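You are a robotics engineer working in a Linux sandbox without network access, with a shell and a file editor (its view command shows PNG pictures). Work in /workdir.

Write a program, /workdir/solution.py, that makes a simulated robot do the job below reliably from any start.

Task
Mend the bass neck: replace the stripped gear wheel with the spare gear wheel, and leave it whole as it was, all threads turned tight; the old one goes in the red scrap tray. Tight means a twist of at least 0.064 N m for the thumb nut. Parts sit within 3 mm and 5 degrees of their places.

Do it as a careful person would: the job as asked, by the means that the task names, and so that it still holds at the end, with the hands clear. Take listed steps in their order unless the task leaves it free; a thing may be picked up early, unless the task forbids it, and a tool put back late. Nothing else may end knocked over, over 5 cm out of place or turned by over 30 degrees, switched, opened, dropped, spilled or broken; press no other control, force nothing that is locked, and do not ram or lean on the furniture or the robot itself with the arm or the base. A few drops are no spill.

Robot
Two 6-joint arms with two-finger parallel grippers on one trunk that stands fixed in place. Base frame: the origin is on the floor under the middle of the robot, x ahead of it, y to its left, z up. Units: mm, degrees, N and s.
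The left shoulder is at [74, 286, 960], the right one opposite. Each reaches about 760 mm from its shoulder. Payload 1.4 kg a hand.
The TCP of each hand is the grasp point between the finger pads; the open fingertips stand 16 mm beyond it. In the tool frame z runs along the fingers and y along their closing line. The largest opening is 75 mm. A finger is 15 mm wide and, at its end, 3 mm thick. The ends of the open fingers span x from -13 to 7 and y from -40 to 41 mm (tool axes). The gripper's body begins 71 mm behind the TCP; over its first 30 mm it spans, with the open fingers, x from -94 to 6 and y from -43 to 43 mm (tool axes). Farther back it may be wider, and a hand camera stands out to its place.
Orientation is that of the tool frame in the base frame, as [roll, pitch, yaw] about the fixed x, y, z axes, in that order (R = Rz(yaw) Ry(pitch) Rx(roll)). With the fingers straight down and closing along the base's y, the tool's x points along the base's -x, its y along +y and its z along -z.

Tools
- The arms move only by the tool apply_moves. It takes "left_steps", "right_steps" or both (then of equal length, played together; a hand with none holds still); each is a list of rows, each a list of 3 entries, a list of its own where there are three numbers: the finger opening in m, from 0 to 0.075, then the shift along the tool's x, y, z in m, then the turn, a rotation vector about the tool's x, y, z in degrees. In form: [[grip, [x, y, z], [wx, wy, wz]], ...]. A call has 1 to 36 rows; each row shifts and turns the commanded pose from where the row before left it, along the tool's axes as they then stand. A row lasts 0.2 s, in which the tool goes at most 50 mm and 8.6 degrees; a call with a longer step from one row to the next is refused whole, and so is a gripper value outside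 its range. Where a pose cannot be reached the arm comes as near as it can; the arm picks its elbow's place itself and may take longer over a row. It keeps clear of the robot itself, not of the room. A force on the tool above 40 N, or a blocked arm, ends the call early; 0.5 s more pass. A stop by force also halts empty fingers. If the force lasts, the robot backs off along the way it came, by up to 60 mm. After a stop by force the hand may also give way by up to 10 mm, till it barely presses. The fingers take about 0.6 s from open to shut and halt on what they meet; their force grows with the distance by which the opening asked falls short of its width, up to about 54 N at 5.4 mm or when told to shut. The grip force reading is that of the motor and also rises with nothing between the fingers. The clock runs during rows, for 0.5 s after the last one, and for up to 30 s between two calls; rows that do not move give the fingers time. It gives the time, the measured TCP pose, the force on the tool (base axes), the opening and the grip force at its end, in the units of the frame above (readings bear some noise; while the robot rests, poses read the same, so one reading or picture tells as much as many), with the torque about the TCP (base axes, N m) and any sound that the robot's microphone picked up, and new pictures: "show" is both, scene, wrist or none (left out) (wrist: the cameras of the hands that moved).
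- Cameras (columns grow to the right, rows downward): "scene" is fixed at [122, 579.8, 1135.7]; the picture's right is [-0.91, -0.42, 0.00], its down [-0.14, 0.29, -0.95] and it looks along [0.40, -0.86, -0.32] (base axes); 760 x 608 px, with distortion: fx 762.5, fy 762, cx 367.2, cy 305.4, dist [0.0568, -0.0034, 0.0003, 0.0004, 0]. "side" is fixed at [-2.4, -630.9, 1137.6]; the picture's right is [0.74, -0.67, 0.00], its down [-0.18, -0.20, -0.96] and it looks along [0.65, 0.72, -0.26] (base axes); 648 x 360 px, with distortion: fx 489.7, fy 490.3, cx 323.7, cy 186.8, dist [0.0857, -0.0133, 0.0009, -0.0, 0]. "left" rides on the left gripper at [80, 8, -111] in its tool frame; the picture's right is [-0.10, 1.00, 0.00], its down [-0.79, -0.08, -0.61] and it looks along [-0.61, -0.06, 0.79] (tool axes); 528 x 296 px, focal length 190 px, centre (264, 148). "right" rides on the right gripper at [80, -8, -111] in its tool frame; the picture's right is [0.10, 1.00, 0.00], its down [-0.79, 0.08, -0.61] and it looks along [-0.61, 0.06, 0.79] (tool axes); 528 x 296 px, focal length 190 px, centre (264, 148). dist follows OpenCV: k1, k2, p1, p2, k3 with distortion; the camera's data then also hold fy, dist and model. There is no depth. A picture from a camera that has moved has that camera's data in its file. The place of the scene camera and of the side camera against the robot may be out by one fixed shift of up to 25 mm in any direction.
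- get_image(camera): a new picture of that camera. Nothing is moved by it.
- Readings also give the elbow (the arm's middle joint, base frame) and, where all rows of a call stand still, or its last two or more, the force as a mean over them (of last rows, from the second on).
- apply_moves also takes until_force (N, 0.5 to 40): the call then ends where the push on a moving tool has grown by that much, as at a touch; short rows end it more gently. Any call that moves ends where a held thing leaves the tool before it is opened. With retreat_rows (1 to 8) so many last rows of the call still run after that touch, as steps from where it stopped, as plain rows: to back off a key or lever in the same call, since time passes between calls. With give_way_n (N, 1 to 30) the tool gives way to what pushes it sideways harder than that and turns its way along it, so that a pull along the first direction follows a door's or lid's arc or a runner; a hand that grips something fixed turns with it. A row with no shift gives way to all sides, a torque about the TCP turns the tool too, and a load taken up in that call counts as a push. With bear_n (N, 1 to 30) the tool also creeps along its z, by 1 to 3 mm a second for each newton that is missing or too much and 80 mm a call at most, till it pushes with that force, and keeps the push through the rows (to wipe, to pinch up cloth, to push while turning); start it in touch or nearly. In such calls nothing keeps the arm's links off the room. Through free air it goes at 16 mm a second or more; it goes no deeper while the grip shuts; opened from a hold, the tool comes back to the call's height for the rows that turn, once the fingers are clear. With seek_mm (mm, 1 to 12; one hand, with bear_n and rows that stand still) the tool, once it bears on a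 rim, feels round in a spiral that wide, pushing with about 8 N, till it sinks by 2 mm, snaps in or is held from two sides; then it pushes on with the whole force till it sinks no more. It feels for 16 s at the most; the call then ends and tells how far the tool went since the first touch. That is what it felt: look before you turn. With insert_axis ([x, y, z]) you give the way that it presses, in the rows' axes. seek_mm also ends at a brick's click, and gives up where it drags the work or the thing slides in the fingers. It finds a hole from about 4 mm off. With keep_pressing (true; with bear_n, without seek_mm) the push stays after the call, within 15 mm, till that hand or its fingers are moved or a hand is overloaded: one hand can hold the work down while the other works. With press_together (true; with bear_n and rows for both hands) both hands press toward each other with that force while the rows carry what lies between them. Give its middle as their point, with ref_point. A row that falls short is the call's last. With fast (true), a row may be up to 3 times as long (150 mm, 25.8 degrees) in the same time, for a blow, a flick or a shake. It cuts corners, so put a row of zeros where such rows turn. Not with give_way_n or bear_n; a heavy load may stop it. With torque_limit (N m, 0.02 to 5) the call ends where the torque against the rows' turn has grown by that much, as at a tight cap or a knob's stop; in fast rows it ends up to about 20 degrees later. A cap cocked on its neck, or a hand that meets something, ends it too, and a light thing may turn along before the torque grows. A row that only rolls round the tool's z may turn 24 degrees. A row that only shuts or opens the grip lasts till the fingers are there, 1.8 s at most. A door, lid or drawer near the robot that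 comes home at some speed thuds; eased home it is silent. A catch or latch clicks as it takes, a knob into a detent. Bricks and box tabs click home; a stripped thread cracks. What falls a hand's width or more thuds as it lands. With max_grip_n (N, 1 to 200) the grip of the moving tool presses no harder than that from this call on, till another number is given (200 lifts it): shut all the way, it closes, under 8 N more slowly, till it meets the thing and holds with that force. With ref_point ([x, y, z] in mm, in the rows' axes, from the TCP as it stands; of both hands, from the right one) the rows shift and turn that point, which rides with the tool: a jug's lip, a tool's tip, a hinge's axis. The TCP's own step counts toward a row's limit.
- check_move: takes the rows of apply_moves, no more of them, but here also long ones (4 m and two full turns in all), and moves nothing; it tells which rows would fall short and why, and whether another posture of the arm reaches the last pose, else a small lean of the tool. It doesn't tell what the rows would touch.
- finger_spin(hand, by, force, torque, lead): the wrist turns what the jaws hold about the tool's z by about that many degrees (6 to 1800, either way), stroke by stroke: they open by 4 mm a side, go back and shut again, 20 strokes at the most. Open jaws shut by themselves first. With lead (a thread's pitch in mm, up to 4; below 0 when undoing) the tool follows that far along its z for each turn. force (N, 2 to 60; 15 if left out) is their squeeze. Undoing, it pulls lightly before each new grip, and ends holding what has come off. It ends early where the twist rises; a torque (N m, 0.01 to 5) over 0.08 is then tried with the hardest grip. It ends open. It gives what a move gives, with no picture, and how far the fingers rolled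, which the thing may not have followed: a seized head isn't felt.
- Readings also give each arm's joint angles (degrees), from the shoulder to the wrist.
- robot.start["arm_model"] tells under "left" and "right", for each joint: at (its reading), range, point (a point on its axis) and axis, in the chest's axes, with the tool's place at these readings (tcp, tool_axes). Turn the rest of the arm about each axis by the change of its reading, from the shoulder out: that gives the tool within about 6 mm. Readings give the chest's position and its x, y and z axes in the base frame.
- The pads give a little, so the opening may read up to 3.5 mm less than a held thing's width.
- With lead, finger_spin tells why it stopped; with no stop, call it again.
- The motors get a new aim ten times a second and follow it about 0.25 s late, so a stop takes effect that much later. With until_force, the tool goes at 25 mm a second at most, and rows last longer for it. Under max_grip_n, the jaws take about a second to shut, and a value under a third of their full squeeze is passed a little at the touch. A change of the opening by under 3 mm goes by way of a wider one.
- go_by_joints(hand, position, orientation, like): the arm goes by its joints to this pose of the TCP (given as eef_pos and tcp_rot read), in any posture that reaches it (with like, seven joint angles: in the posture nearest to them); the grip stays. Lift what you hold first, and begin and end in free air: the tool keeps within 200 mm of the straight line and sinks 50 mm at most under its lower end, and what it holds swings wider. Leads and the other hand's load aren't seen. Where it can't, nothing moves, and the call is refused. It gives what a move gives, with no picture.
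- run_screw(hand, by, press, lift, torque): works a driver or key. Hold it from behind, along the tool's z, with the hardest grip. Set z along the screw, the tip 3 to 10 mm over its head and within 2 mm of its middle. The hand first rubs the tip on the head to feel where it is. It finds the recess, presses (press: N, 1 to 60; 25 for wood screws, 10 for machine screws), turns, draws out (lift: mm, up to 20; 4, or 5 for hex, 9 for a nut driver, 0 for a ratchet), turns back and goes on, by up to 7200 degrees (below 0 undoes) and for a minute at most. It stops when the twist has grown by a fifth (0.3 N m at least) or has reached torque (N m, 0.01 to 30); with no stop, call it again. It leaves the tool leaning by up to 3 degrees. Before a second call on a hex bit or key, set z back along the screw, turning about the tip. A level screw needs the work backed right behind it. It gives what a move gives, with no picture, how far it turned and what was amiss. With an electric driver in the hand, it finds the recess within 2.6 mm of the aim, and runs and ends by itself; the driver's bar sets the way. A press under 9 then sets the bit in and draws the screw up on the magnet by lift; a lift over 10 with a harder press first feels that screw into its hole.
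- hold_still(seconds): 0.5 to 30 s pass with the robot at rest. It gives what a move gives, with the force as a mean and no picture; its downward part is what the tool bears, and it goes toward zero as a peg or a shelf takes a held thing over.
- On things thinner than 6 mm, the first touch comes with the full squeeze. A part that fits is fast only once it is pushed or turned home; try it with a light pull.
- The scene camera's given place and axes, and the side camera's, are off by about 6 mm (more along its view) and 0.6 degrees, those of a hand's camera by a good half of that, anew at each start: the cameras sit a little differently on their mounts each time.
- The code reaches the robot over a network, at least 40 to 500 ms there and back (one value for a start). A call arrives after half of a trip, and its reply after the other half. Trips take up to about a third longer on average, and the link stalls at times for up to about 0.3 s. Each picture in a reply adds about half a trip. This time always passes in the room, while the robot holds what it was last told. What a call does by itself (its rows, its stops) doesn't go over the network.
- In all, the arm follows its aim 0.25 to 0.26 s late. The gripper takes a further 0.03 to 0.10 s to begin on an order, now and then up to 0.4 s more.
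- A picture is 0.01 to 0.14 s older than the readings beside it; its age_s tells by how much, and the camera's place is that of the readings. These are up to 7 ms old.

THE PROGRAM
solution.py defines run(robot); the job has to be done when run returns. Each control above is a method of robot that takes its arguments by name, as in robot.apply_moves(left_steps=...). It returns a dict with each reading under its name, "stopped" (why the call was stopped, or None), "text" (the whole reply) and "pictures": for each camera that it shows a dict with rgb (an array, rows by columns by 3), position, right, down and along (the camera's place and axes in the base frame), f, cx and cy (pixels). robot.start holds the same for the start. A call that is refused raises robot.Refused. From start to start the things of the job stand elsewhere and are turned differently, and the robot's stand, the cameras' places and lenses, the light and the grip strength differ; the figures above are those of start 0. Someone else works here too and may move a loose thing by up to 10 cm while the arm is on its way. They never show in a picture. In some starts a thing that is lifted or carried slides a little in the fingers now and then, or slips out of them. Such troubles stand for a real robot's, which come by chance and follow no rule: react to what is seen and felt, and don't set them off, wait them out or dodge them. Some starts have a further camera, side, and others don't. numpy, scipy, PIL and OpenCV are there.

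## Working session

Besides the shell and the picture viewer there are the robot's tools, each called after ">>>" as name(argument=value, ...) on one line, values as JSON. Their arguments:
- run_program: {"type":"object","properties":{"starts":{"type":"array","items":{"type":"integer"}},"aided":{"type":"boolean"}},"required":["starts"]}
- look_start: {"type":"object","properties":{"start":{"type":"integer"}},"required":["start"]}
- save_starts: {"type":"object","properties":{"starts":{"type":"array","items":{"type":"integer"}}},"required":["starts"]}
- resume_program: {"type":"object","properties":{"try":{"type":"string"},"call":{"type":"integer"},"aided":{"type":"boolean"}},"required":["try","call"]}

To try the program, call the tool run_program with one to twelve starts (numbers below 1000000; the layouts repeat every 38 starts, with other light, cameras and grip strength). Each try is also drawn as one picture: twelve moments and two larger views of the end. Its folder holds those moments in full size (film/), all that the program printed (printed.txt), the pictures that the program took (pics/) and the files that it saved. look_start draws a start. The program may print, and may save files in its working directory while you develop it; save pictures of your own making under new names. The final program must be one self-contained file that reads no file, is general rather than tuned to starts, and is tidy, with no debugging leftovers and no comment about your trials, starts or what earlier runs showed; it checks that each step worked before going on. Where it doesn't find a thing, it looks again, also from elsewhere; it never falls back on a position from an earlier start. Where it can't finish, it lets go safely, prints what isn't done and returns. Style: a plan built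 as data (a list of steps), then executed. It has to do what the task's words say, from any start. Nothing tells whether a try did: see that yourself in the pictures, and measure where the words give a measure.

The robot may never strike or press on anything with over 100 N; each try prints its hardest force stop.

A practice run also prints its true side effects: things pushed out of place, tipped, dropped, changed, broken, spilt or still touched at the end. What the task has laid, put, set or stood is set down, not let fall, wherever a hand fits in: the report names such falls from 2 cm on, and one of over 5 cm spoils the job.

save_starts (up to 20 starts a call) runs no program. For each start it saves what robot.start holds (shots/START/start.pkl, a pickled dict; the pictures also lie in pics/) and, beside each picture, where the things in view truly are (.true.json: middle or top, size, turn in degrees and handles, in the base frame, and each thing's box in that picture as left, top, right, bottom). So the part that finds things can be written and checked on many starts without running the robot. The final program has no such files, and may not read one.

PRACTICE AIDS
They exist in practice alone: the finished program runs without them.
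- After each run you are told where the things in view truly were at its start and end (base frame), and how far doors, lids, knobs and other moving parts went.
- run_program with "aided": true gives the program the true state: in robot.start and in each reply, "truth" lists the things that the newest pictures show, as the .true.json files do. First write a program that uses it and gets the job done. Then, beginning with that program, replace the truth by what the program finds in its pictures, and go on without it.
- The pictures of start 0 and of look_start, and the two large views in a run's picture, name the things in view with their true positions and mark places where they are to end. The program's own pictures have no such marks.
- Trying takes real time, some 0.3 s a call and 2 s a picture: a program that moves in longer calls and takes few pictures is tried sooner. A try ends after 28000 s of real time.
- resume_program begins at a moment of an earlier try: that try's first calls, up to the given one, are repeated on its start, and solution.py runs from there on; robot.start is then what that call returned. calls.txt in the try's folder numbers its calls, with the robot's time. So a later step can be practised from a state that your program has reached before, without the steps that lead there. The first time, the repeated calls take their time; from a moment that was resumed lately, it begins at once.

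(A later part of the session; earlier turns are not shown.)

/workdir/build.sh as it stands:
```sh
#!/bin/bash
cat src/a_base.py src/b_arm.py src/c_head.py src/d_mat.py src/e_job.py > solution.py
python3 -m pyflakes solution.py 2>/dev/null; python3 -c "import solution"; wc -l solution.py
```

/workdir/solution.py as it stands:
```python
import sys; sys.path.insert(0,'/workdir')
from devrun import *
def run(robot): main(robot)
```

>>> run_program(starts=[140,95,150,151,152,153,154,155,156,157,158,159], aided=true)

```text
start 140: the program ran to its end; ended at 962 s after 272 calls; force stops 0; side effects: none; picture: runs/029_start140/film.png
truly, at the start (base frame, mm): brass gear wheel middle [458.0, -114.0, 805.0], turned 135.0 degrees; nylon thrust washer middle [458.0, -114.0, 812.0], turned 135.0 degrees; brass gear wheel middle [496.0, -76.0, 805.0], turned 135.0 degrees; nylon thrust washer middle [496.0, -76.0, 812.0], turned 135.0 degrees; spare gear wheel middle [288.0, 10.0, 744.0], turned -49.0 degrees; nylon thrust washer middle [404.0, -61.0, 812.0], turned 135.0 degrees; brass gear wheel middle [443.0, -23.0, 805.0], turned 135.0 degrees; nylon thrust washer middle [443.0, -23.0, 812.0], turned 135.0 degrees; thumb nut middle [458.0, -114.0, 818.0], turned 135.0 degrees; thumb nut middle [496.0, -76.0, 818.0], turned 135.0 degrees; thumb nut middle [404.0, -61.0, 818.0], turned 135.0 degrees; thumb nut middle [443.0, -23.0, 818.0], turned 135.0 degrees; stripped gear wheel middle [404.0, -61.0, 805.0], turned 135.0 degrees; red scrap tray top [644.0, 88.0, 744.0], turned -22.0 degrees; red pole magnet middle [339.0, 144.0, 752.0], turned -45.0 degrees; blue pole magnet middle [371.0, 113.0, 752.0], turned -45.0 degrees
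truly, at the end (base frame, mm): brass gear wheel middle [458.0, -115.0, 805.0], turned 135.0 degrees; nylon thrust washer middle [458.0, -115.0, 812.0], turned 135.0 degrees; brass gear wheel middle [496.0, -77.0, 805.0], turned 135.0 degrees; nylon thrust washer middle [496.0, -77.0, 812.0], turned 135.0 degrees; spare gear wheel middle [404.0, -61.0, 805.0], turned -141.0 degrees; nylon thrust washer middle [404.0, -61.0, 812.0], turned 86.0 degrees; brass gear wheel middle [442.0, -23.0, 805.0], turned 135.0 degrees; nylon thrust washer middle [442.0, -23.0, 812.0], turned 135.0 degrees; thumb nut middle [458.0, -115.0, 818.0], turned 135.0 degrees; thumb nut middle [496.0, -77.0, 818.0], turned 135.0 degrees; thumb nut middle [404.0, -61.0, 818.0], turned 151.0 degrees; thumb nut middle [442.0, -23.0, 818.0], turned 135.0 degrees; stripped gear wheel middle [650.0, 86.0, 748.0], turned -84.0 degrees; red scrap tray top [644.0, 88.0, 744.0], turned -22.0 degrees; cream pickup cover middle [216.0, 194.0, 748.0], turned -45.0 degrees; red pickup coil middle [223.0, 378.0, 748.0], turned 45.0 degrees
#266 the thumb nut bears a twist of 0.26 N m

start 95: the program ran to its end; ended at 1025 s after 283 calls; force stops 0; side effects: none; picture: runs/029_start95/film.png
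truly, at the start (base frame, mm): brass gear wheel middle [458.0, -115.0, 805.0], turned 135.0 degrees; nylon thrust washer middle [458.0, -115.0, 812.0], turned 135.0 degrees; brass gear wheel middle [496.0, -76.0, 805.0], turned 135.0 degrees; nylon thrust washer middle [496.0, -76.0, 812.0], turned 135.0 degrees; spare gear wheel middle [631.0, -46.0, 744.0], turned -49.0 degrees; nylon thrust washer middle [404.0, -61.0, 812.0], turned 135.0 degrees; brass gear wheel middle [443.0, -23.0, 805.0], turned 135.0 degrees; nylon thrust washer middle [443.0, -23.0, 812.0], turned 135.0 degrees; thumb nut middle [458.0, -115.0, 818.0], turned 135.0 degrees; thumb nut middle [496.0, -76.0, 818.0], turned 135.0 degrees; thumb nut middle [404.0, -61.0, 818.0], turned 135.0 degrees; thumb nut middle [443.0, -23.0, 818.0], turned 135.0 degrees; stripped gear wheel middle [404.0, -61.0, 805.0], turned 135.0 degrees; red scrap tray top [670.0, 79.0, 744.0], turned -42.0 degrees; red pole magnet middle [339.0, 144.0, 752.0], turned -45.0 degrees; blue pole magnet middle [371.0, 113.0, 752.0], turned -45.0 degrees
truly, at the end (base frame, mm): brass gear wheel middle [458.0, -115.0, 805.0], turned 135.0 degrees; nylon thrust washer middle [458.0, -115.0, 812.0], turned 135.0 degrees; brass gear wheel middle [496.0, -77.0, 805.0], turned 135.0 degrees; nylon thrust washer middle [496.0, -77.0, 812.0], turned 136.0 degrees; spare gear wheel middle [404.0, -61.0, 805.0], turned -172.0 degrees; nylon thrust washer middle [404.0, -61.0, 812.0], turned 94.0 degrees; brass gear wheel middle [442.0, -23.0, 805.0], turned 135.0 degrees; nylon thrust washer middle [442.0, -23.0, 812.0], turned 136.0 degrees; thumb nut middle [458.0, -115.0, 818.0], turned 135.0 degrees; thumb nut middle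 [496.0, -77.0, 818.0], turned 135.0 degrees; thumb nut middle [404.0, -61.0, 818.0], turned 169.0 degrees; thumb nut middle [442.0, -23.0, 818.0], turned 135.0 degrees; stripped gear wheel middle [679.0, 74.0, 748.0], turned -99.0 degrees; red scrap tray top [670.0, 79.0, 744.0], turned -42.0 degrees; red pickup coil middle [223.0, 378.0, 748.0], turned 45.0 degrees; cream pickup cover middle [216.0, 194.0, 748.0], turned -45.0 degrees
#276 the thumb nut bears a twist of 0.47 N m

start 150: the program ran to its end; ended at 941 s after 263 calls; force stops 0; side effects: none; picture: runs/029_start150/film.png
truly, at the start (base frame, mm): brass gear wheel middle [458.0, -115.0, 805.0], turned 135.0 degrees; nylon thrust washer middle [458.0, -115.0, 812.0], turned 135.0 degrees; brass gear wheel middle [496.0, -76.0, 805.0], turned 135.0 degrees; nylon thrust washer middle [496.0, -76.0, 812.0], turned 135.0 degrees; spare gear wheel middle [280.0, -23.0, 744.0], turned -146.0 degrees; nylon thrust washer middle [404.0, -61.0, 812.0], turned 135.0 degrees; brass gear wheel middle [443.0, -23.0, 805.0], turned 135.0 degrees; nylon thrust washer middle [443.0, -23.0, 812.0], turned 135.0 degrees; thumb nut middle [458.0, -115.0, 818.0], turned 135.0 degrees; thumb nut middle [496.0, -76.0, 818.0], turned 135.0 degrees; thumb nut middle [404.0, -61.0, 818.0], turned 135.0 degrees; thumb nut middle [443.0, -23.0, 818.0], turned 135.0 degrees; stripped gear wheel middle [404.0, -61.0, 805.0], turned 135.0 degrees; red scrap tray top [577.0, 57.0, 744.0], turned -67.0 degrees; red pole magnet middle [339.0, 144.0, 752.0], turned -45.0 degrees; blue pole magnet middle [371.0, 113.0, 752.0], turned -45.0 degrees
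truly, at the end (base frame, mm): brass gear wheel middle [458.0, -115.0, 805.0], turned 135.0 degrees; nylon thrust washer middle [458.0, -115.0, 812.0], turned 135.0 degrees; brass gear wheel middle [495.0, -77.0, 805.0], turned 135.0 degrees; nylon thrust washer middle [495.0, -77.0, 812.0], turned 135.0 degrees; spare gear wheel middle [404.0, -62.0, 805.0], turned 121.0 degrees; nylon thrust washer middle [403.0, -61.0, 812.0], turned 136.0 degrees; brass gear wheel middle [442.0, -23.0, 805.0], turned 135.0 degrees; nylon thrust washer middle [442.0, -23.0, 812.0], turned 135.0 degrees; thumb nut middle [457.0, -115.0, 818.0], turned 135.0 degrees; thumb nut middle [496.0, -77.0, 818.0], turned 135.0 degrees; thumb nut middle [404.0, -61.0, 818.0], turned 161.0 degrees; thumb nut middle [442.0, -23.0, 818.0], turned 135.0 degrees; stripped gear wheel middle [585.0, 55.0, 748.0], turned -73.0 degrees; red scrap tray top [577.0, 57.0, 744.0], turned -67.0 degrees; red pickup coil middle [223.0, 378.0, 748.0], turned 45.0 degrees; cream pickup cover middle [216.0, 194.0, 748.0], turned -45.0 degrees
#257 the thumb nut bears a twist of 0.39 N m

start 151: the program ran to its end; ended at 970 s after 269 calls; force stops 0; side effects: none; picture: runs/029_start151/film.png
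truly, at the start (base frame, mm): brass gear wheel middle [458.0, -114.0, 805.0], turned 135.0 degrees; nylon thrust washer middle [458.0, -114.0, 812.0], turned 135.0 degrees; brass gear wheel middle [496.0, -76.0, 805.0], turned 135.0 degrees; nylon thrust washer middle [496.0, -76.0, 812.0], turned 135.0 degrees; spare gear wheel middle [344.0, 46.0, 744.0], turned -153.0 degrees; nylon thrust washer middle [404.0, -61.0, 812.0], turned 135.0 degrees; brass gear wheel middle [443.0, -23.0, 805.0], turned 135.0 degrees; nylon thrust washer middle [443.0, -23.0, 812.0], turned 135.0 degrees; thumb nut middle [458.0, -114.0, 818.0], turned 135.0 degrees; thumb nut middle [496.0, -76.0, 818.0], turned 135.0 degrees; thumb nut middle [404.0, -61.0, 818.0], turned 135.0 degrees; thumb nut middle [443.0, -23.0, 818.0], turned 135.0 degrees; stripped gear wheel middle [404.0, -61.0, 805.0], turned 135.0 degrees; red scrap tray top [569.0, 81.0, 744.0], turned -7.0 degrees; red pole magnet middle [339.0, 144.0, 752.0], turned -45.0 degrees; blue pole magnet middle [371.0, 113.0, 752.0], turned -45.0 degrees
truly, at the end (base frame, mm): brass gear wheel middle [458.0, -114.0, 805.0], turned 135.0 degrees; nylon thrust washer middle [458.0, -114.0, 812.0], turned 135.0 degrees; brass gear wheel middle [496.0, -76.0, 805.0], turned 135.0 degrees; nylon thrust washer middle [496.0, -76.0, 812.0], turned 135.0 degrees; spare gear wheel middle [405.0, -60.0, 805.0], turned 115.0 degrees; nylon thrust washer middle [404.0, -60.0, 812.0], turned 136.0 degrees; brass gear wheel middle [443.0, -23.0, 805.0], turned 135.0 degrees; nylon thrust washer middle [443.0, -23.0, 812.0], turned 135.0 degrees; thumb nut middle [458.0, -114.0, 818.0], turned 135.0 degrees; thumb nut middle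 [496.0, -76.0, 818.0], turned 135.0 degrees; thumb nut middle [404.0, -60.0, 818.0], turned 161.0 degrees; thumb nut middle [443.0, -22.0, 818.0], turned 135.0 degrees; stripped gear wheel middle [579.0, 81.0, 748.0], turned -68.0 degrees; red scrap tray top [569.0, 81.0, 744.0], turned -7.0 degrees; red pickup coil middle [223.0, 378.0, 748.0], turned 45.0 degrees; cream pickup cover middle [216.0, 194.0, 748.0], turned -45.0 degrees
#262 the thumb nut bears a twist of 0.33 N m

start 152: the program ran to its end; ended at 1018 s after 263 calls; force stops 0; side effects: none; picture: runs/029_start152/film.png
truly, at the start (base frame, mm): brass gear wheel middle [458.0, -114.0, 805.0], turned 135.0 degrees; nylon thrust washer middle [458.0, -114.0, 812.0], turned 135.0 degrees; brass gear wheel middle [496.0, -76.0, 805.0], turned 135.0 degrees; nylon thrust washer middle [496.0, -76.0, 812.0], turned 135.0 degrees; spare gear wheel middle [309.0, 65.0, 744.0], turned -153.0 degrees; nylon thrust washer middle [404.0, -61.0, 812.0], turned 135.0 degrees; brass gear wheel middle [443.0, -23.0, 805.0], turned 135.0 degrees; nylon thrust washer middle [443.0, -23.0, 812.0], turned 135.0 degrees; thumb nut middle [458.0, -114.0, 818.0], turned 135.0 degrees; thumb nut middle [496.0, -76.0, 818.0], turned 135.0 degrees; thumb nut middle [404.0, -61.0, 818.0], turned 135.0 degrees; thumb nut middle [443.0, -23.0, 818.0], turned 135.0 degrees; stripped gear wheel middle [404.0, -61.0, 805.0], turned 135.0 degrees; red scrap tray top [530.0, 123.0, 744.0], turned -56.0 degrees; red pole magnet middle [339.0, 144.0, 752.0], turned -45.0 degrees; blue pole magnet middle [371.0, 113.0, 752.0], turned -45.0 degrees
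truly, at the end (base frame, mm): brass gear wheel middle [457.0, -115.0, 805.0], turned 134.0 degrees; nylon thrust washer middle [457.0, -115.0, 812.0], turned 134.0 degrees; brass gear wheel middle [495.0, -77.0, 805.0], turned 134.0 degrees; nylon thrust washer middle [495.0, -77.0, 812.0], turned 135.0 degrees; spare gear wheel middle [403.0, -61.0, 805.0], turned 117.0 degrees; nylon thrust washer middle [403.0, -61.0, 812.0], turned 135.0 degrees; brass gear wheel middle [441.0, -23.0, 805.0], turned 135.0 degrees; nylon thrust washer middle [442.0, -23.0, 812.0], turned 135.0 degrees; thumb nut middle [457.0, -115.0, 818.0], turned 135.0 degrees; thumb nut middle [495.0, -77.0, 818.0], turned 135.0 degrees; thumb nut middle [403.0, -61.0, 818.0], turned 166.0 degrees; thumb nut middle [442.0, -23.0, 818.0], turned 135.0 degrees; stripped gear wheel middle [542.0, 119.0, 748.0], turned -90.0 degrees; red scrap tray top [530.0, 123.0, 744.0], turned -55.0 degrees; cream pickup cover middle [216.0, 194.0, 748.0], turned -45.0 degrees; black pickup cover middle [124.0, 286.0, 748.0], turned -45.0 degrees
#256 the thumb nut bears a twist of 0.29 N m

start 153: the program ran to its end; ended at 1091 s after 281 calls; force stops 0; side effects: none; picture: runs/029_start153/film.png
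truly, at the start (base frame, mm): brass gear wheel middle [458.0, -114.0, 805.0], turned 135.0 degrees; nylon thrust washer middle [458.0, -114.0, 812.0], turned 135.0 degrees; brass gear wheel middle [496.0, -76.0, 805.0], turned 135.0 degrees; nylon thrust washer middle [496.0, -76.0, 812.0], turned 135.0 degrees; spare gear wheel middle [360.0, 51.0, 744.0], turned 142.0 degrees; nylon thrust washer middle [404.0, -61.0, 812.0], turned 135.0 degrees; brass gear wheel middle [443.0, -23.0, 805.0], turned 135.0 degrees; nylon thrust washer middle [443.0, -23.0, 812.0], turned 135.0 degrees; thumb nut middle [458.0, -114.0, 818.0], turned 135.0 degrees; thumb nut middle [496.0, -76.0, 818.0], turned 135.0 degrees; thumb nut middle [404.0, -61.0, 818.0], turned 135.0 degrees; thumb nut middle [443.0, -23.0, 818.0], turned 135.0 degrees; stripped gear wheel middle [404.0, -61.0, 805.0], turned 135.0 degrees; red scrap tray top [539.0, 63.0, 744.0], turned -46.0 degrees; red pole magnet middle [339.0, 144.0, 752.0], turned -45.0 degrees; cream pickup cover middle [216.0, 194.0, 748.0], turned -45.0 degrees
truly, at the end (base frame, mm): brass gear wheel middle [458.0, -115.0, 805.0], turned 135.0 degrees; nylon thrust washer middle [458.0, -115.0, 812.0], turned 135.0 degrees; brass gear wheel middle [496.0, -77.0, 805.0], turned 135.0 degrees; nylon thrust washer middle [496.0, -77.0, 812.0], turned 135.0 degrees; spare gear wheel middle [404.0, -61.0, 805.0], turned 49.0 degrees; nylon thrust washer middle [404.0, -61.0, 812.0], turned -89.0 degrees; brass gear wheel middle [442.0, -23.0, 805.0], turned 135.0 degrees; nylon thrust washer middle [442.0, -23.0, 812.0], turned 135.0 degrees; thumb nut middle [458.0, -115.0, 818.0], turned 135.0 degrees; thumb nut middle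 [496.0, -77.0, 818.0], turned 135.0 degrees; thumb nut middle [404.0, -61.0, 818.0], turned 162.0 degrees; thumb nut middle [442.0, -23.0, 818.0], turned 135.0 degrees; stripped gear wheel middle [540.0, 60.0, 748.0], turned 152.0 degrees; red scrap tray top [539.0, 63.0, 744.0], turned -46.0 degrees; cream pickup cover middle [216.0, 194.0, 748.0], turned -45.0 degrees; red pickup coil middle [223.0, 378.0, 748.0], turned 45.0 degrees
#275 the thumb nut bears a twist of 0.31 N m

start 154: the program ran to its end; ended at 962 s after 269 calls; force stops 0; side effects: none; picture: runs/029_start154/film.png
truly, at the start (base frame, mm): brass gear wheel middle [458.0, -115.0, 805.0], turned 135.0 degrees; nylon thrust washer middle [458.0, -115.0, 812.0], turned 135.0 degrees; brass gear wheel middle [496.0, -76.0, 805.0], turned 135.0 degrees; nylon thrust washer middle [496.0, -76.0, 812.0], turned 135.0 degrees; spare gear wheel middle [293.0, 79.0, 744.0], turned 23.0 degrees; nylon thrust washer middle [404.0, -61.0, 812.0], turned 135.0 degrees; brass gear wheel middle [443.0, -23.0, 805.0], turned 135.0 degrees; nylon thrust washer middle [443.0, -23.0, 812.0], turned 135.0 degrees; thumb nut middle [458.0, -115.0, 818.0], turned 135.0 degrees; thumb nut middle [496.0, -76.0, 818.0], turned 135.0 degrees; thumb nut middle [404.0, -61.0, 818.0], turned 135.0 degrees; thumb nut middle [443.0, -23.0, 818.0], turned 135.0 degrees; stripped gear wheel middle [404.0, -61.0, 805.0], turned 135.0 degrees; red scrap tray top [636.0, 93.0, 744.0], turned -24.0 degrees; red pole magnet middle [339.0, 144.0, 752.0], turned -45.0 degrees; blue pole magnet middle [371.0, 113.0, 752.0], turned -45.0 degrees
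truly, at the end (base frame, mm): brass gear wheel middle [458.0, -114.0, 805.0], turned 135.0 degrees; nylon thrust washer middle [458.0, -114.0, 812.0], turned 135.0 degrees; brass gear wheel middle [496.0, -76.0, 805.0], turned 135.0 degrees; nylon thrust washer middle [496.0, -76.0, 812.0], turned 135.0 degrees; spare gear wheel middle [404.0, -61.0, 805.0], turned -68.0 degrees; nylon thrust washer middle [404.0, -61.0, 812.0], turned 135.0 degrees; brass gear wheel middle [443.0, -23.0, 805.0], turned 135.0 degrees; nylon thrust washer middle [443.0, -22.0, 812.0], turned 135.0 degrees; thumb nut middle [458.0, -114.0, 818.0], turned 135.0 degrees; thumb nut middle [496.0, -76.0, 818.0], turned 135.0 degrees; thumb nut middle [404.0, -61.0, 818.0], turned 154.0 degrees; thumb nut middle [443.0, -22.0, 818.0], turned 135.0 degrees; stripped gear wheel middle [643.0, 91.0, 748.0], turned -73.0 degrees; red scrap tray top [636.0, 93.0, 744.0], turned -24.0 degrees; red pickup coil middle [223.0, 378.0, 748.0], turned 45.0 degrees; cream pickup cover middle [216.0, 194.0, 748.0], turned -45.0 degrees
#263 the thumb nut bears a twist of 0.24 N m

start 155: the program ran to its end; ended at 1009 s after 264 calls; force stops 0; side effects: none; picture: runs/029_start155/film.png
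truly, at the start (base frame, mm): brass gear wheel middle [458.0, -115.0, 805.0], turned 135.0 degrees; nylon thrust washer middle [458.0, -115.0, 812.0], turned 135.0 degrees; brass gear wheel middle [496.0, -76.0, 805.0], turned 135.0 degrees; nylon thrust washer middle [496.0, -76.0, 812.0], turned 135.0 degrees; spare gear wheel middle [240.0, 22.0, 744.0], turned 9.0 degrees; nylon thrust washer middle [404.0, -61.0, 812.0], turned 135.0 degrees; brass gear wheel middle [443.0, -23.0, 805.0], turned 135.0 degrees; nylon thrust washer middle [443.0, -23.0, 812.0], turned 135.0 degrees; thumb nut middle [458.0, -115.0, 818.0], turned 135.0 degrees; thumb nut middle [496.0, -76.0, 818.0], turned 135.0 degrees; thumb nut middle [404.0, -61.0, 818.0], turned 135.0 degrees; thumb nut middle [443.0, -23.0, 818.0], turned 135.0 degrees; stripped gear wheel middle [404.0, -61.0, 805.0], turned 135.0 degrees; red scrap tray top [620.0, 135.0, 744.0], turned -76.0 degrees; red pole magnet middle [339.0, 144.0, 752.0], turned -45.0 degrees; blue pole magnet middle [371.0, 113.0, 752.0], turned -45.0 degrees
truly, at the end (base frame, mm): brass gear wheel middle [457.0, -115.0, 805.0], turned 135.0 degrees; nylon thrust washer middle [458.0, -115.0, 812.0], turned 135.0 degrees; brass gear wheel middle [496.0, -77.0, 805.0], turned 135.0 degrees; nylon thrust washer middle [496.0, -77.0, 812.0], turned 135.0 degrees; spare gear wheel middle [404.0, -61.0, 805.0], turned -96.0 degrees; nylon thrust washer middle [404.0, -61.0, 812.0], turned 125.0 degrees; brass gear wheel middle [442.0, -23.0, 805.0], turned 135.0 degrees; nylon thrust washer middle [442.0, -23.0, 812.0], turned 136.0 degrees; thumb nut middle [458.0, -115.0, 818.0], turned 135.0 degrees; thumb nut middle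 [496.0, -77.0, 818.0], turned 135.0 degrees; thumb nut middle [404.0, -61.0, 818.0], turned 154.0 degrees; thumb nut middle [442.0, -23.0, 818.0], turned 135.0 degrees; stripped gear wheel middle [628.0, 135.0, 748.0], turned -118.0 degrees; red scrap tray top [620.0, 135.0, 744.0], turned -76.0 degrees; red pickup coil middle [223.0, 378.0, 748.0], turned 45.0 degrees; cream pickup cover middle [216.0, 194.0, 748.0], turned -45.0 degrees
#258 the thumb nut bears a twist of 0.36 N m

start 156: the program ran to its end; ended at 983 s after 261 calls; force stops 0; side effects: none; picture: runs/029_start156/film.png
truly, at the start (base frame, mm): brass gear wheel middle [458.0, -114.0, 805.0], turned 135.0 degrees; nylon thrust washer middle [458.0, -114.0, 812.0], turned 135.0 degrees; brass gear wheel middle [496.0, -76.0, 805.0], turned 135.0 degrees; nylon thrust washer middle [496.0, -76.0, 812.0], turned 135.0 degrees; spare gear wheel middle [284.0, 18.0, 744.0], turned 176.0 degrees; nylon thrust washer middle [404.0, -61.0, 812.0], turned 135.0 degrees; brass gear wheel middle [443.0, -23.0, 805.0], turned 135.0 degrees; nylon thrust washer middle [443.0, -23.0, 812.0], turned 135.0 degrees; thumb nut middle [458.0, -114.0, 818.0], turned 135.0 degrees; thumb nut middle [496.0, -76.0, 818.0], turned 135.0 degrees; thumb nut middle [404.0, -61.0, 818.0], turned 135.0 degrees; thumb nut middle [443.0, -23.0, 818.0], turned 135.0 degrees; stripped gear wheel middle [404.0, -61.0, 805.0], turned 135.0 degrees; red scrap tray top [549.0, 122.0, 744.0], turned -15.0 degrees; red pole magnet middle [339.0, 144.0, 752.0], turned -45.0 degrees; blue pole magnet middle [371.0, 113.0, 752.0], turned -45.0 degrees
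truly, at the end (base frame, mm): brass gear wheel middle [458.0, -115.0, 805.0], turned 135.0 degrees; nylon thrust washer middle [458.0, -115.0, 812.0], turned 135.0 degrees; brass gear wheel middle [496.0, -77.0, 805.0], turned 135.0 degrees; nylon thrust washer middle [496.0, -77.0, 812.0], turned 135.0 degrees; spare gear wheel middle [404.0, -61.0, 805.0], turned 80.0 degrees; nylon thrust washer middle [404.0, -61.0, 812.0], turned 125.0 degrees; brass gear wheel middle [442.0, -23.0, 805.0], turned 135.0 degrees; nylon thrust washer middle [442.0, -23.0, 812.0], turned 136.0 degrees; thumb nut middle [458.0, -115.0, 818.0], turned 135.0 degrees; thumb nut middle [496.0, -77.0, 818.0], turned 135.0 degrees; thumb nut middle [404.0, -61.0, 818.0], turned 158.0 degrees; thumb nut middle [442.0, -23.0, 818.0], turned 135.0 degrees; stripped gear wheel middle [556.0, 122.0, 748.0], turned -44.0 degrees; red scrap tray top [549.0, 122.0, 744.0], turned -15.0 degrees; red pickup coil middle [223.0, 378.0, 748.0], turned 45.0 degrees; cream pickup cover middle [216.0, 194.0, 748.0], turned -45.0 degrees
#255 the thumb nut bears a twist of 0.39 N m

start 157: the program ran to its end; ended at 1013 s after 274 calls; force stops 0; side effects: none; picture: runs/029_start157/film.png
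truly, at the start (base frame, mm): brass gear wheel middle [494.0, -150.0, 805.0], turned 135.0 degrees; nylon thrust washer middle [494.0, -150.0, 812.0], turned 135.0 degrees; brass gear wheel middle [532.0, -112.0, 805.0], turned 135.0 degrees; nylon thrust washer middle [532.0, -112.0, 812.0], turned 135.0 degrees; spare gear wheel middle [311.0, -3.0, 744.0], turned -9.0 degrees; nylon thrust washer middle [440.0, -96.0, 812.0], turned 135.0 degrees; brass gear wheel middle [478.0, -58.0, 805.0], turned 135.0 degrees; nylon thrust washer middle [478.0, -58.0, 812.0], turned 135.0 degrees; thumb nut middle [494.0, -150.0, 818.0], turned 135.0 degrees; thumb nut middle [532.0, -112.0, 818.0], turned 135.0 degrees; thumb nut middle [440.0, -96.0, 818.0], turned 135.0 degrees; thumb nut middle [478.0, -58.0, 818.0], turned 135.0 degrees; stripped gear wheel middle [440.0, -96.0, 805.0], turned 135.0 degrees; red scrap tray top [682.0, 24.0, 744.0], turned -64.0 degrees; cream pickup cover middle [251.0, 159.0, 748.0], turned -45.0 degrees; red pole magnet middle [375.0, 109.0, 752.0], turned -45.0 degrees
truly, at the end (base frame, mm): brass gear wheel middle [492.0, -151.0, 805.0], turned 135.0 degrees; nylon thrust washer middle [492.0, -151.0, 812.0], turned 135.0 degrees; brass gear wheel middle [530.0, -113.0, 805.0], turned 135.0 degrees; nylon thrust washer middle [530.0, -113.0, 812.0], turned 135.0 degrees; spare gear wheel middle [439.0, -98.0, 805.0], turned 151.0 degrees; nylon thrust washer middle [439.0, -98.0, 812.0], turned 132.0 degrees; brass gear wheel middle [476.0, -60.0, 805.0], turned 135.0 degrees; nylon thrust washer middle [476.0, -59.0, 812.0], turned 135.0 degrees; thumb nut middle [492.0, -151.0, 818.0], turned 135.0 degrees; thumb nut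 middle [530.0, -113.0, 818.0], turned 135.0 degrees; thumb nut middle [438.0, -98.0, 818.0], turned 151.0 degrees; thumb nut middle [476.0, -59.0, 818.0], turned 135.0 degrees; stripped gear wheel middle [699.0, 16.0, 748.0], turned -102.0 degrees; red scrap tray top [682.0, 24.0, 744.0], turned -64.0 degrees; red pickup coil middle [258.0, 343.0, 748.0], turned 45.0 degrees; blue pickup coil middle [217.0, 384.0, 748.0], turned 45.0 degrees
#268 the thumb nut bears a twist of 0.22 N m

start 158: the program ran to its end; ended at 1021 s after 269 calls; force stops 0; side effects: none; picture: runs/029_start158/film.png
truly, at the start (base frame, mm): brass gear wheel middle [458.0, -115.0, 805.0], turned 135.0 degrees; nylon thrust washer middle [458.0, -115.0, 812.0], turned 135.0 degrees; brass gear wheel middle [496.0, -76.0, 805.0], turned 135.0 degrees; nylon thrust washer middle [496.0, -76.0, 812.0], turned 135.0 degrees; spare gear wheel middle [313.0, 2.0, 744.0], turned 28.0 degrees; nylon thrust washer middle [404.0, -61.0, 812.0], turned 135.0 degrees; brass gear wheel middle [443.0, -23.0, 805.0], turned 135.0 degrees; nylon thrust washer middle [443.0, -23.0, 812.0], turned 135.0 degrees; thumb nut middle [458.0, -115.0, 818.0], turned 135.0 degrees; thumb nut middle [496.0, -76.0, 818.0], turned 135.0 degrees; thumb nut middle [404.0, -61.0, 818.0], turned 135.0 degrees; thumb nut middle [443.0, -23.0, 818.0], turned 135.0 degrees; stripped gear wheel middle [404.0, -61.0, 805.0], turned 135.0 degrees; red scrap tray top [576.0, 109.0, 744.0], turned -14.0 degrees; red pole magnet middle [339.0, 144.0, 752.0], turned -45.0 degrees; blue pole magnet middle [371.0, 113.0, 752.0], turned -45.0 degrees
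truly, at the end (base frame, mm): brass gear wheel middle [458.0, -115.0, 805.0], turned 135.0 degrees; nylon thrust washer middle [458.0, -115.0, 812.0], turned 135.0 degrees; brass gear wheel middle [496.0, -77.0, 805.0], turned 135.0 degrees; nylon thrust washer middle [496.0, -77.0, 812.0], turned 135.0 degrees; spare gear wheel middle [404.0, -61.0, 805.0], turned -68.0 degrees; nylon thrust washer middle [404.0, -61.0, 812.0], turned 102.0 degrees; brass gear wheel middle [443.0, -23.0, 805.0], turned 135.0 degrees; nylon thrust washer middle [442.0, -23.0, 812.0], turned 135.0 degrees; thumb nut middle [458.0, -115.0, 818.0], turned 135.0 degrees; thumb nut middle [496.0, -77.0, 818.0], turned 135.0 degrees; thumb nut middle [404.0, -61.0, 818.0], turned 156.0 degrees; thumb nut middle [442.0, -23.0, 818.0], turned 135.0 degrees; stripped gear wheel middle [579.0, 109.0, 748.0], turned -89.0 degrees; red scrap tray top [576.0, 109.0, 744.0], turned -14.0 degrees; red pickup coil middle [223.0, 378.0, 748.0], turned 45.0 degrees; cream pickup cover middle [216.0, 194.0, 748.0], turned -45.0 degrees
#262 the thumb nut bears a twist of 0.29 N m

start 159: the program ran to its end; ended at 1011 s after 274 calls; force stops 0; side effects: none; picture: runs/029_start159/film.png
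truly, at the start (base frame, mm): brass gear wheel middle [494.0, -150.0, 805.0], turned 135.0 degrees; nylon thrust washer middle [494.0, -150.0, 812.0], turned 135.0 degrees; brass gear wheel middle [532.0, -112.0, 805.0], turned 135.0 degrees; nylon thrust washer middle [532.0, -112.0, 812.0], turned 135.0 degrees; spare gear wheel middle [316.0, -33.0, 744.0], turned 42.0 degrees; nylon thrust washer middle [440.0, -96.0, 812.0], turned 135.0 degrees; brass gear wheel middle [478.0, -58.0, 805.0], turned 135.0 degrees; nylon thrust washer middle [478.0, -58.0, 812.0], turned 135.0 degrees; thumb nut middle [494.0, -150.0, 818.0], turned 135.0 degrees; thumb nut middle [532.0, -112.0, 818.0], turned 135.0 degrees; thumb nut middle [440.0, -96.0, 818.0], turned 135.0 degrees; thumb nut middle [478.0, -58.0, 818.0], turned 135.0 degrees; stripped gear wheel middle [440.0, -96.0, 805.0], turned 135.0 degrees; red scrap tray top [714.0, 70.0, 744.0], turned -75.0 degrees; red pole magnet middle [375.0, 109.0, 752.0], turned -45.0 degrees; cream pickup cover middle [251.0, 159.0, 748.0], turned -45.0 degrees
truly, at the end (base frame, mm): brass gear wheel middle [494.0, -150.0, 805.0], turned 135.0 degrees; nylon thrust washer middle [494.0, -150.0, 812.0], turned 135.0 degrees; brass gear wheel middle [532.0, -112.0, 805.0], turned 135.0 degrees; nylon thrust washer middle [532.0, -112.0, 812.0], turned 135.0 degrees; spare gear wheel middle [440.0, -96.0, 805.0], turned -47.0 degrees; nylon thrust washer middle [440.0, -96.0, 812.0], turned 92.0 degrees; brass gear wheel middle [478.0, -58.0, 805.0], turned 135.0 degrees; nylon thrust washer middle [478.0, -58.0, 812.0], turned 135.0 degrees; thumb nut middle [494.0, -150.0, 818.0], turned 135.0 degrees; thumb nut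 middle [532.0, -112.0, 818.0], turned 135.0 degrees; thumb nut middle [440.0, -96.0, 818.0], turned 157.0 degrees; thumb nut middle [478.0, -58.0, 818.0], turned 135.0 degrees; stripped gear wheel middle [741.0, 63.0, 748.0], turned -64.0 degrees; red scrap tray top [714.0, 70.0, 744.0], turned -75.0 degrees; black pickup cover middle [159.0, 251.0, 748.0], turned -45.0 degrees; red pickup coil middle [258.0, 343.0, 748.0], turned 45.0 degrees
#268 the thumb nut bears a twist of 0.30 N m
```

```bash
cd /workdir; cat t31.py | head -30; python t31.py $(ls runs | grep ^029) 2>&1 | tail -30; for r in $(ls runs | grep ^029); do echo $r $(grep -c . runs/$r/trace.txt) $(grep '^==' runs/$r/trace.txt | grep -v 'done:' | grep -v twist); done
```

```text
# loose parts that changed place on the mat without being held
from dev import *
import sys
for run in sys.argv[1:]:
    L=readlog(run); T={}; held=set(); last={}
    for l in open(f'runs/{run}/trace.txt'):
        if l[0]=='#':
            w=l.split(); T[int(w[0][1:])]=w[2]+' '+'>'.join(w[3].split('>')[1:5])+' '+w[1]
    since={}
    for n,e in enumerate(L):
        if 'close' in T.get(n,'') and 'close_v' not in T[n] or e[1].get('max_grip_n'): since={k:True for k in since}
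        if not e[2].get('pictures'): continue
        for t in e[2].get('truth',[]):
            c=np.array(t.get('centre',t.get('top'))); nm=t['name']
            if c[2]>760 or nm not in('thumb nut','nylon thrust washer','spare gear wheel','stripped gear wheel','red scrap tray'): continue
            if nm in last and np.linalg.norm(last[nm][0]-c)>25 and np.linalg.norm(last[nm][0]-c)<125 and (n-last[nm][1]<4 or not since[nm] or 'spare' in nm): print(run,'#%d-%d'%(last[nm][1],n),T.get(n,''),nm,last[nm][0][:2].astype(int),c[:2].astype(int),'d%.0f'%np.linalg.norm(last[nm][0]-c))
            last[nm]=(c,n); since[nm]=False
029_start154 #183-184 r take>pick>approach>settle t642 thumb nut [334  25] [309 -21] d52
029_start157 #157-158 r take>pick>approach>settle t576 spare gear wheel [311  -3] [345  69] d80
029_start140 281
029_start150 272
029_start151 278
029_start152 272
029_start153 290
029_start154 278
029_start155 273
029_start156 270
029_start157 283
029_start158 278
029_start159 283
029_start95 292
```

```bash
cd /workdir; ./build.sh; cmp solution.py cand_v5.py && echo same; grep -n "truth\|open(\|note(" solution.py | grep -v "arm.open(\|def open(" | head
```

```text
1643 solution.py
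same
```

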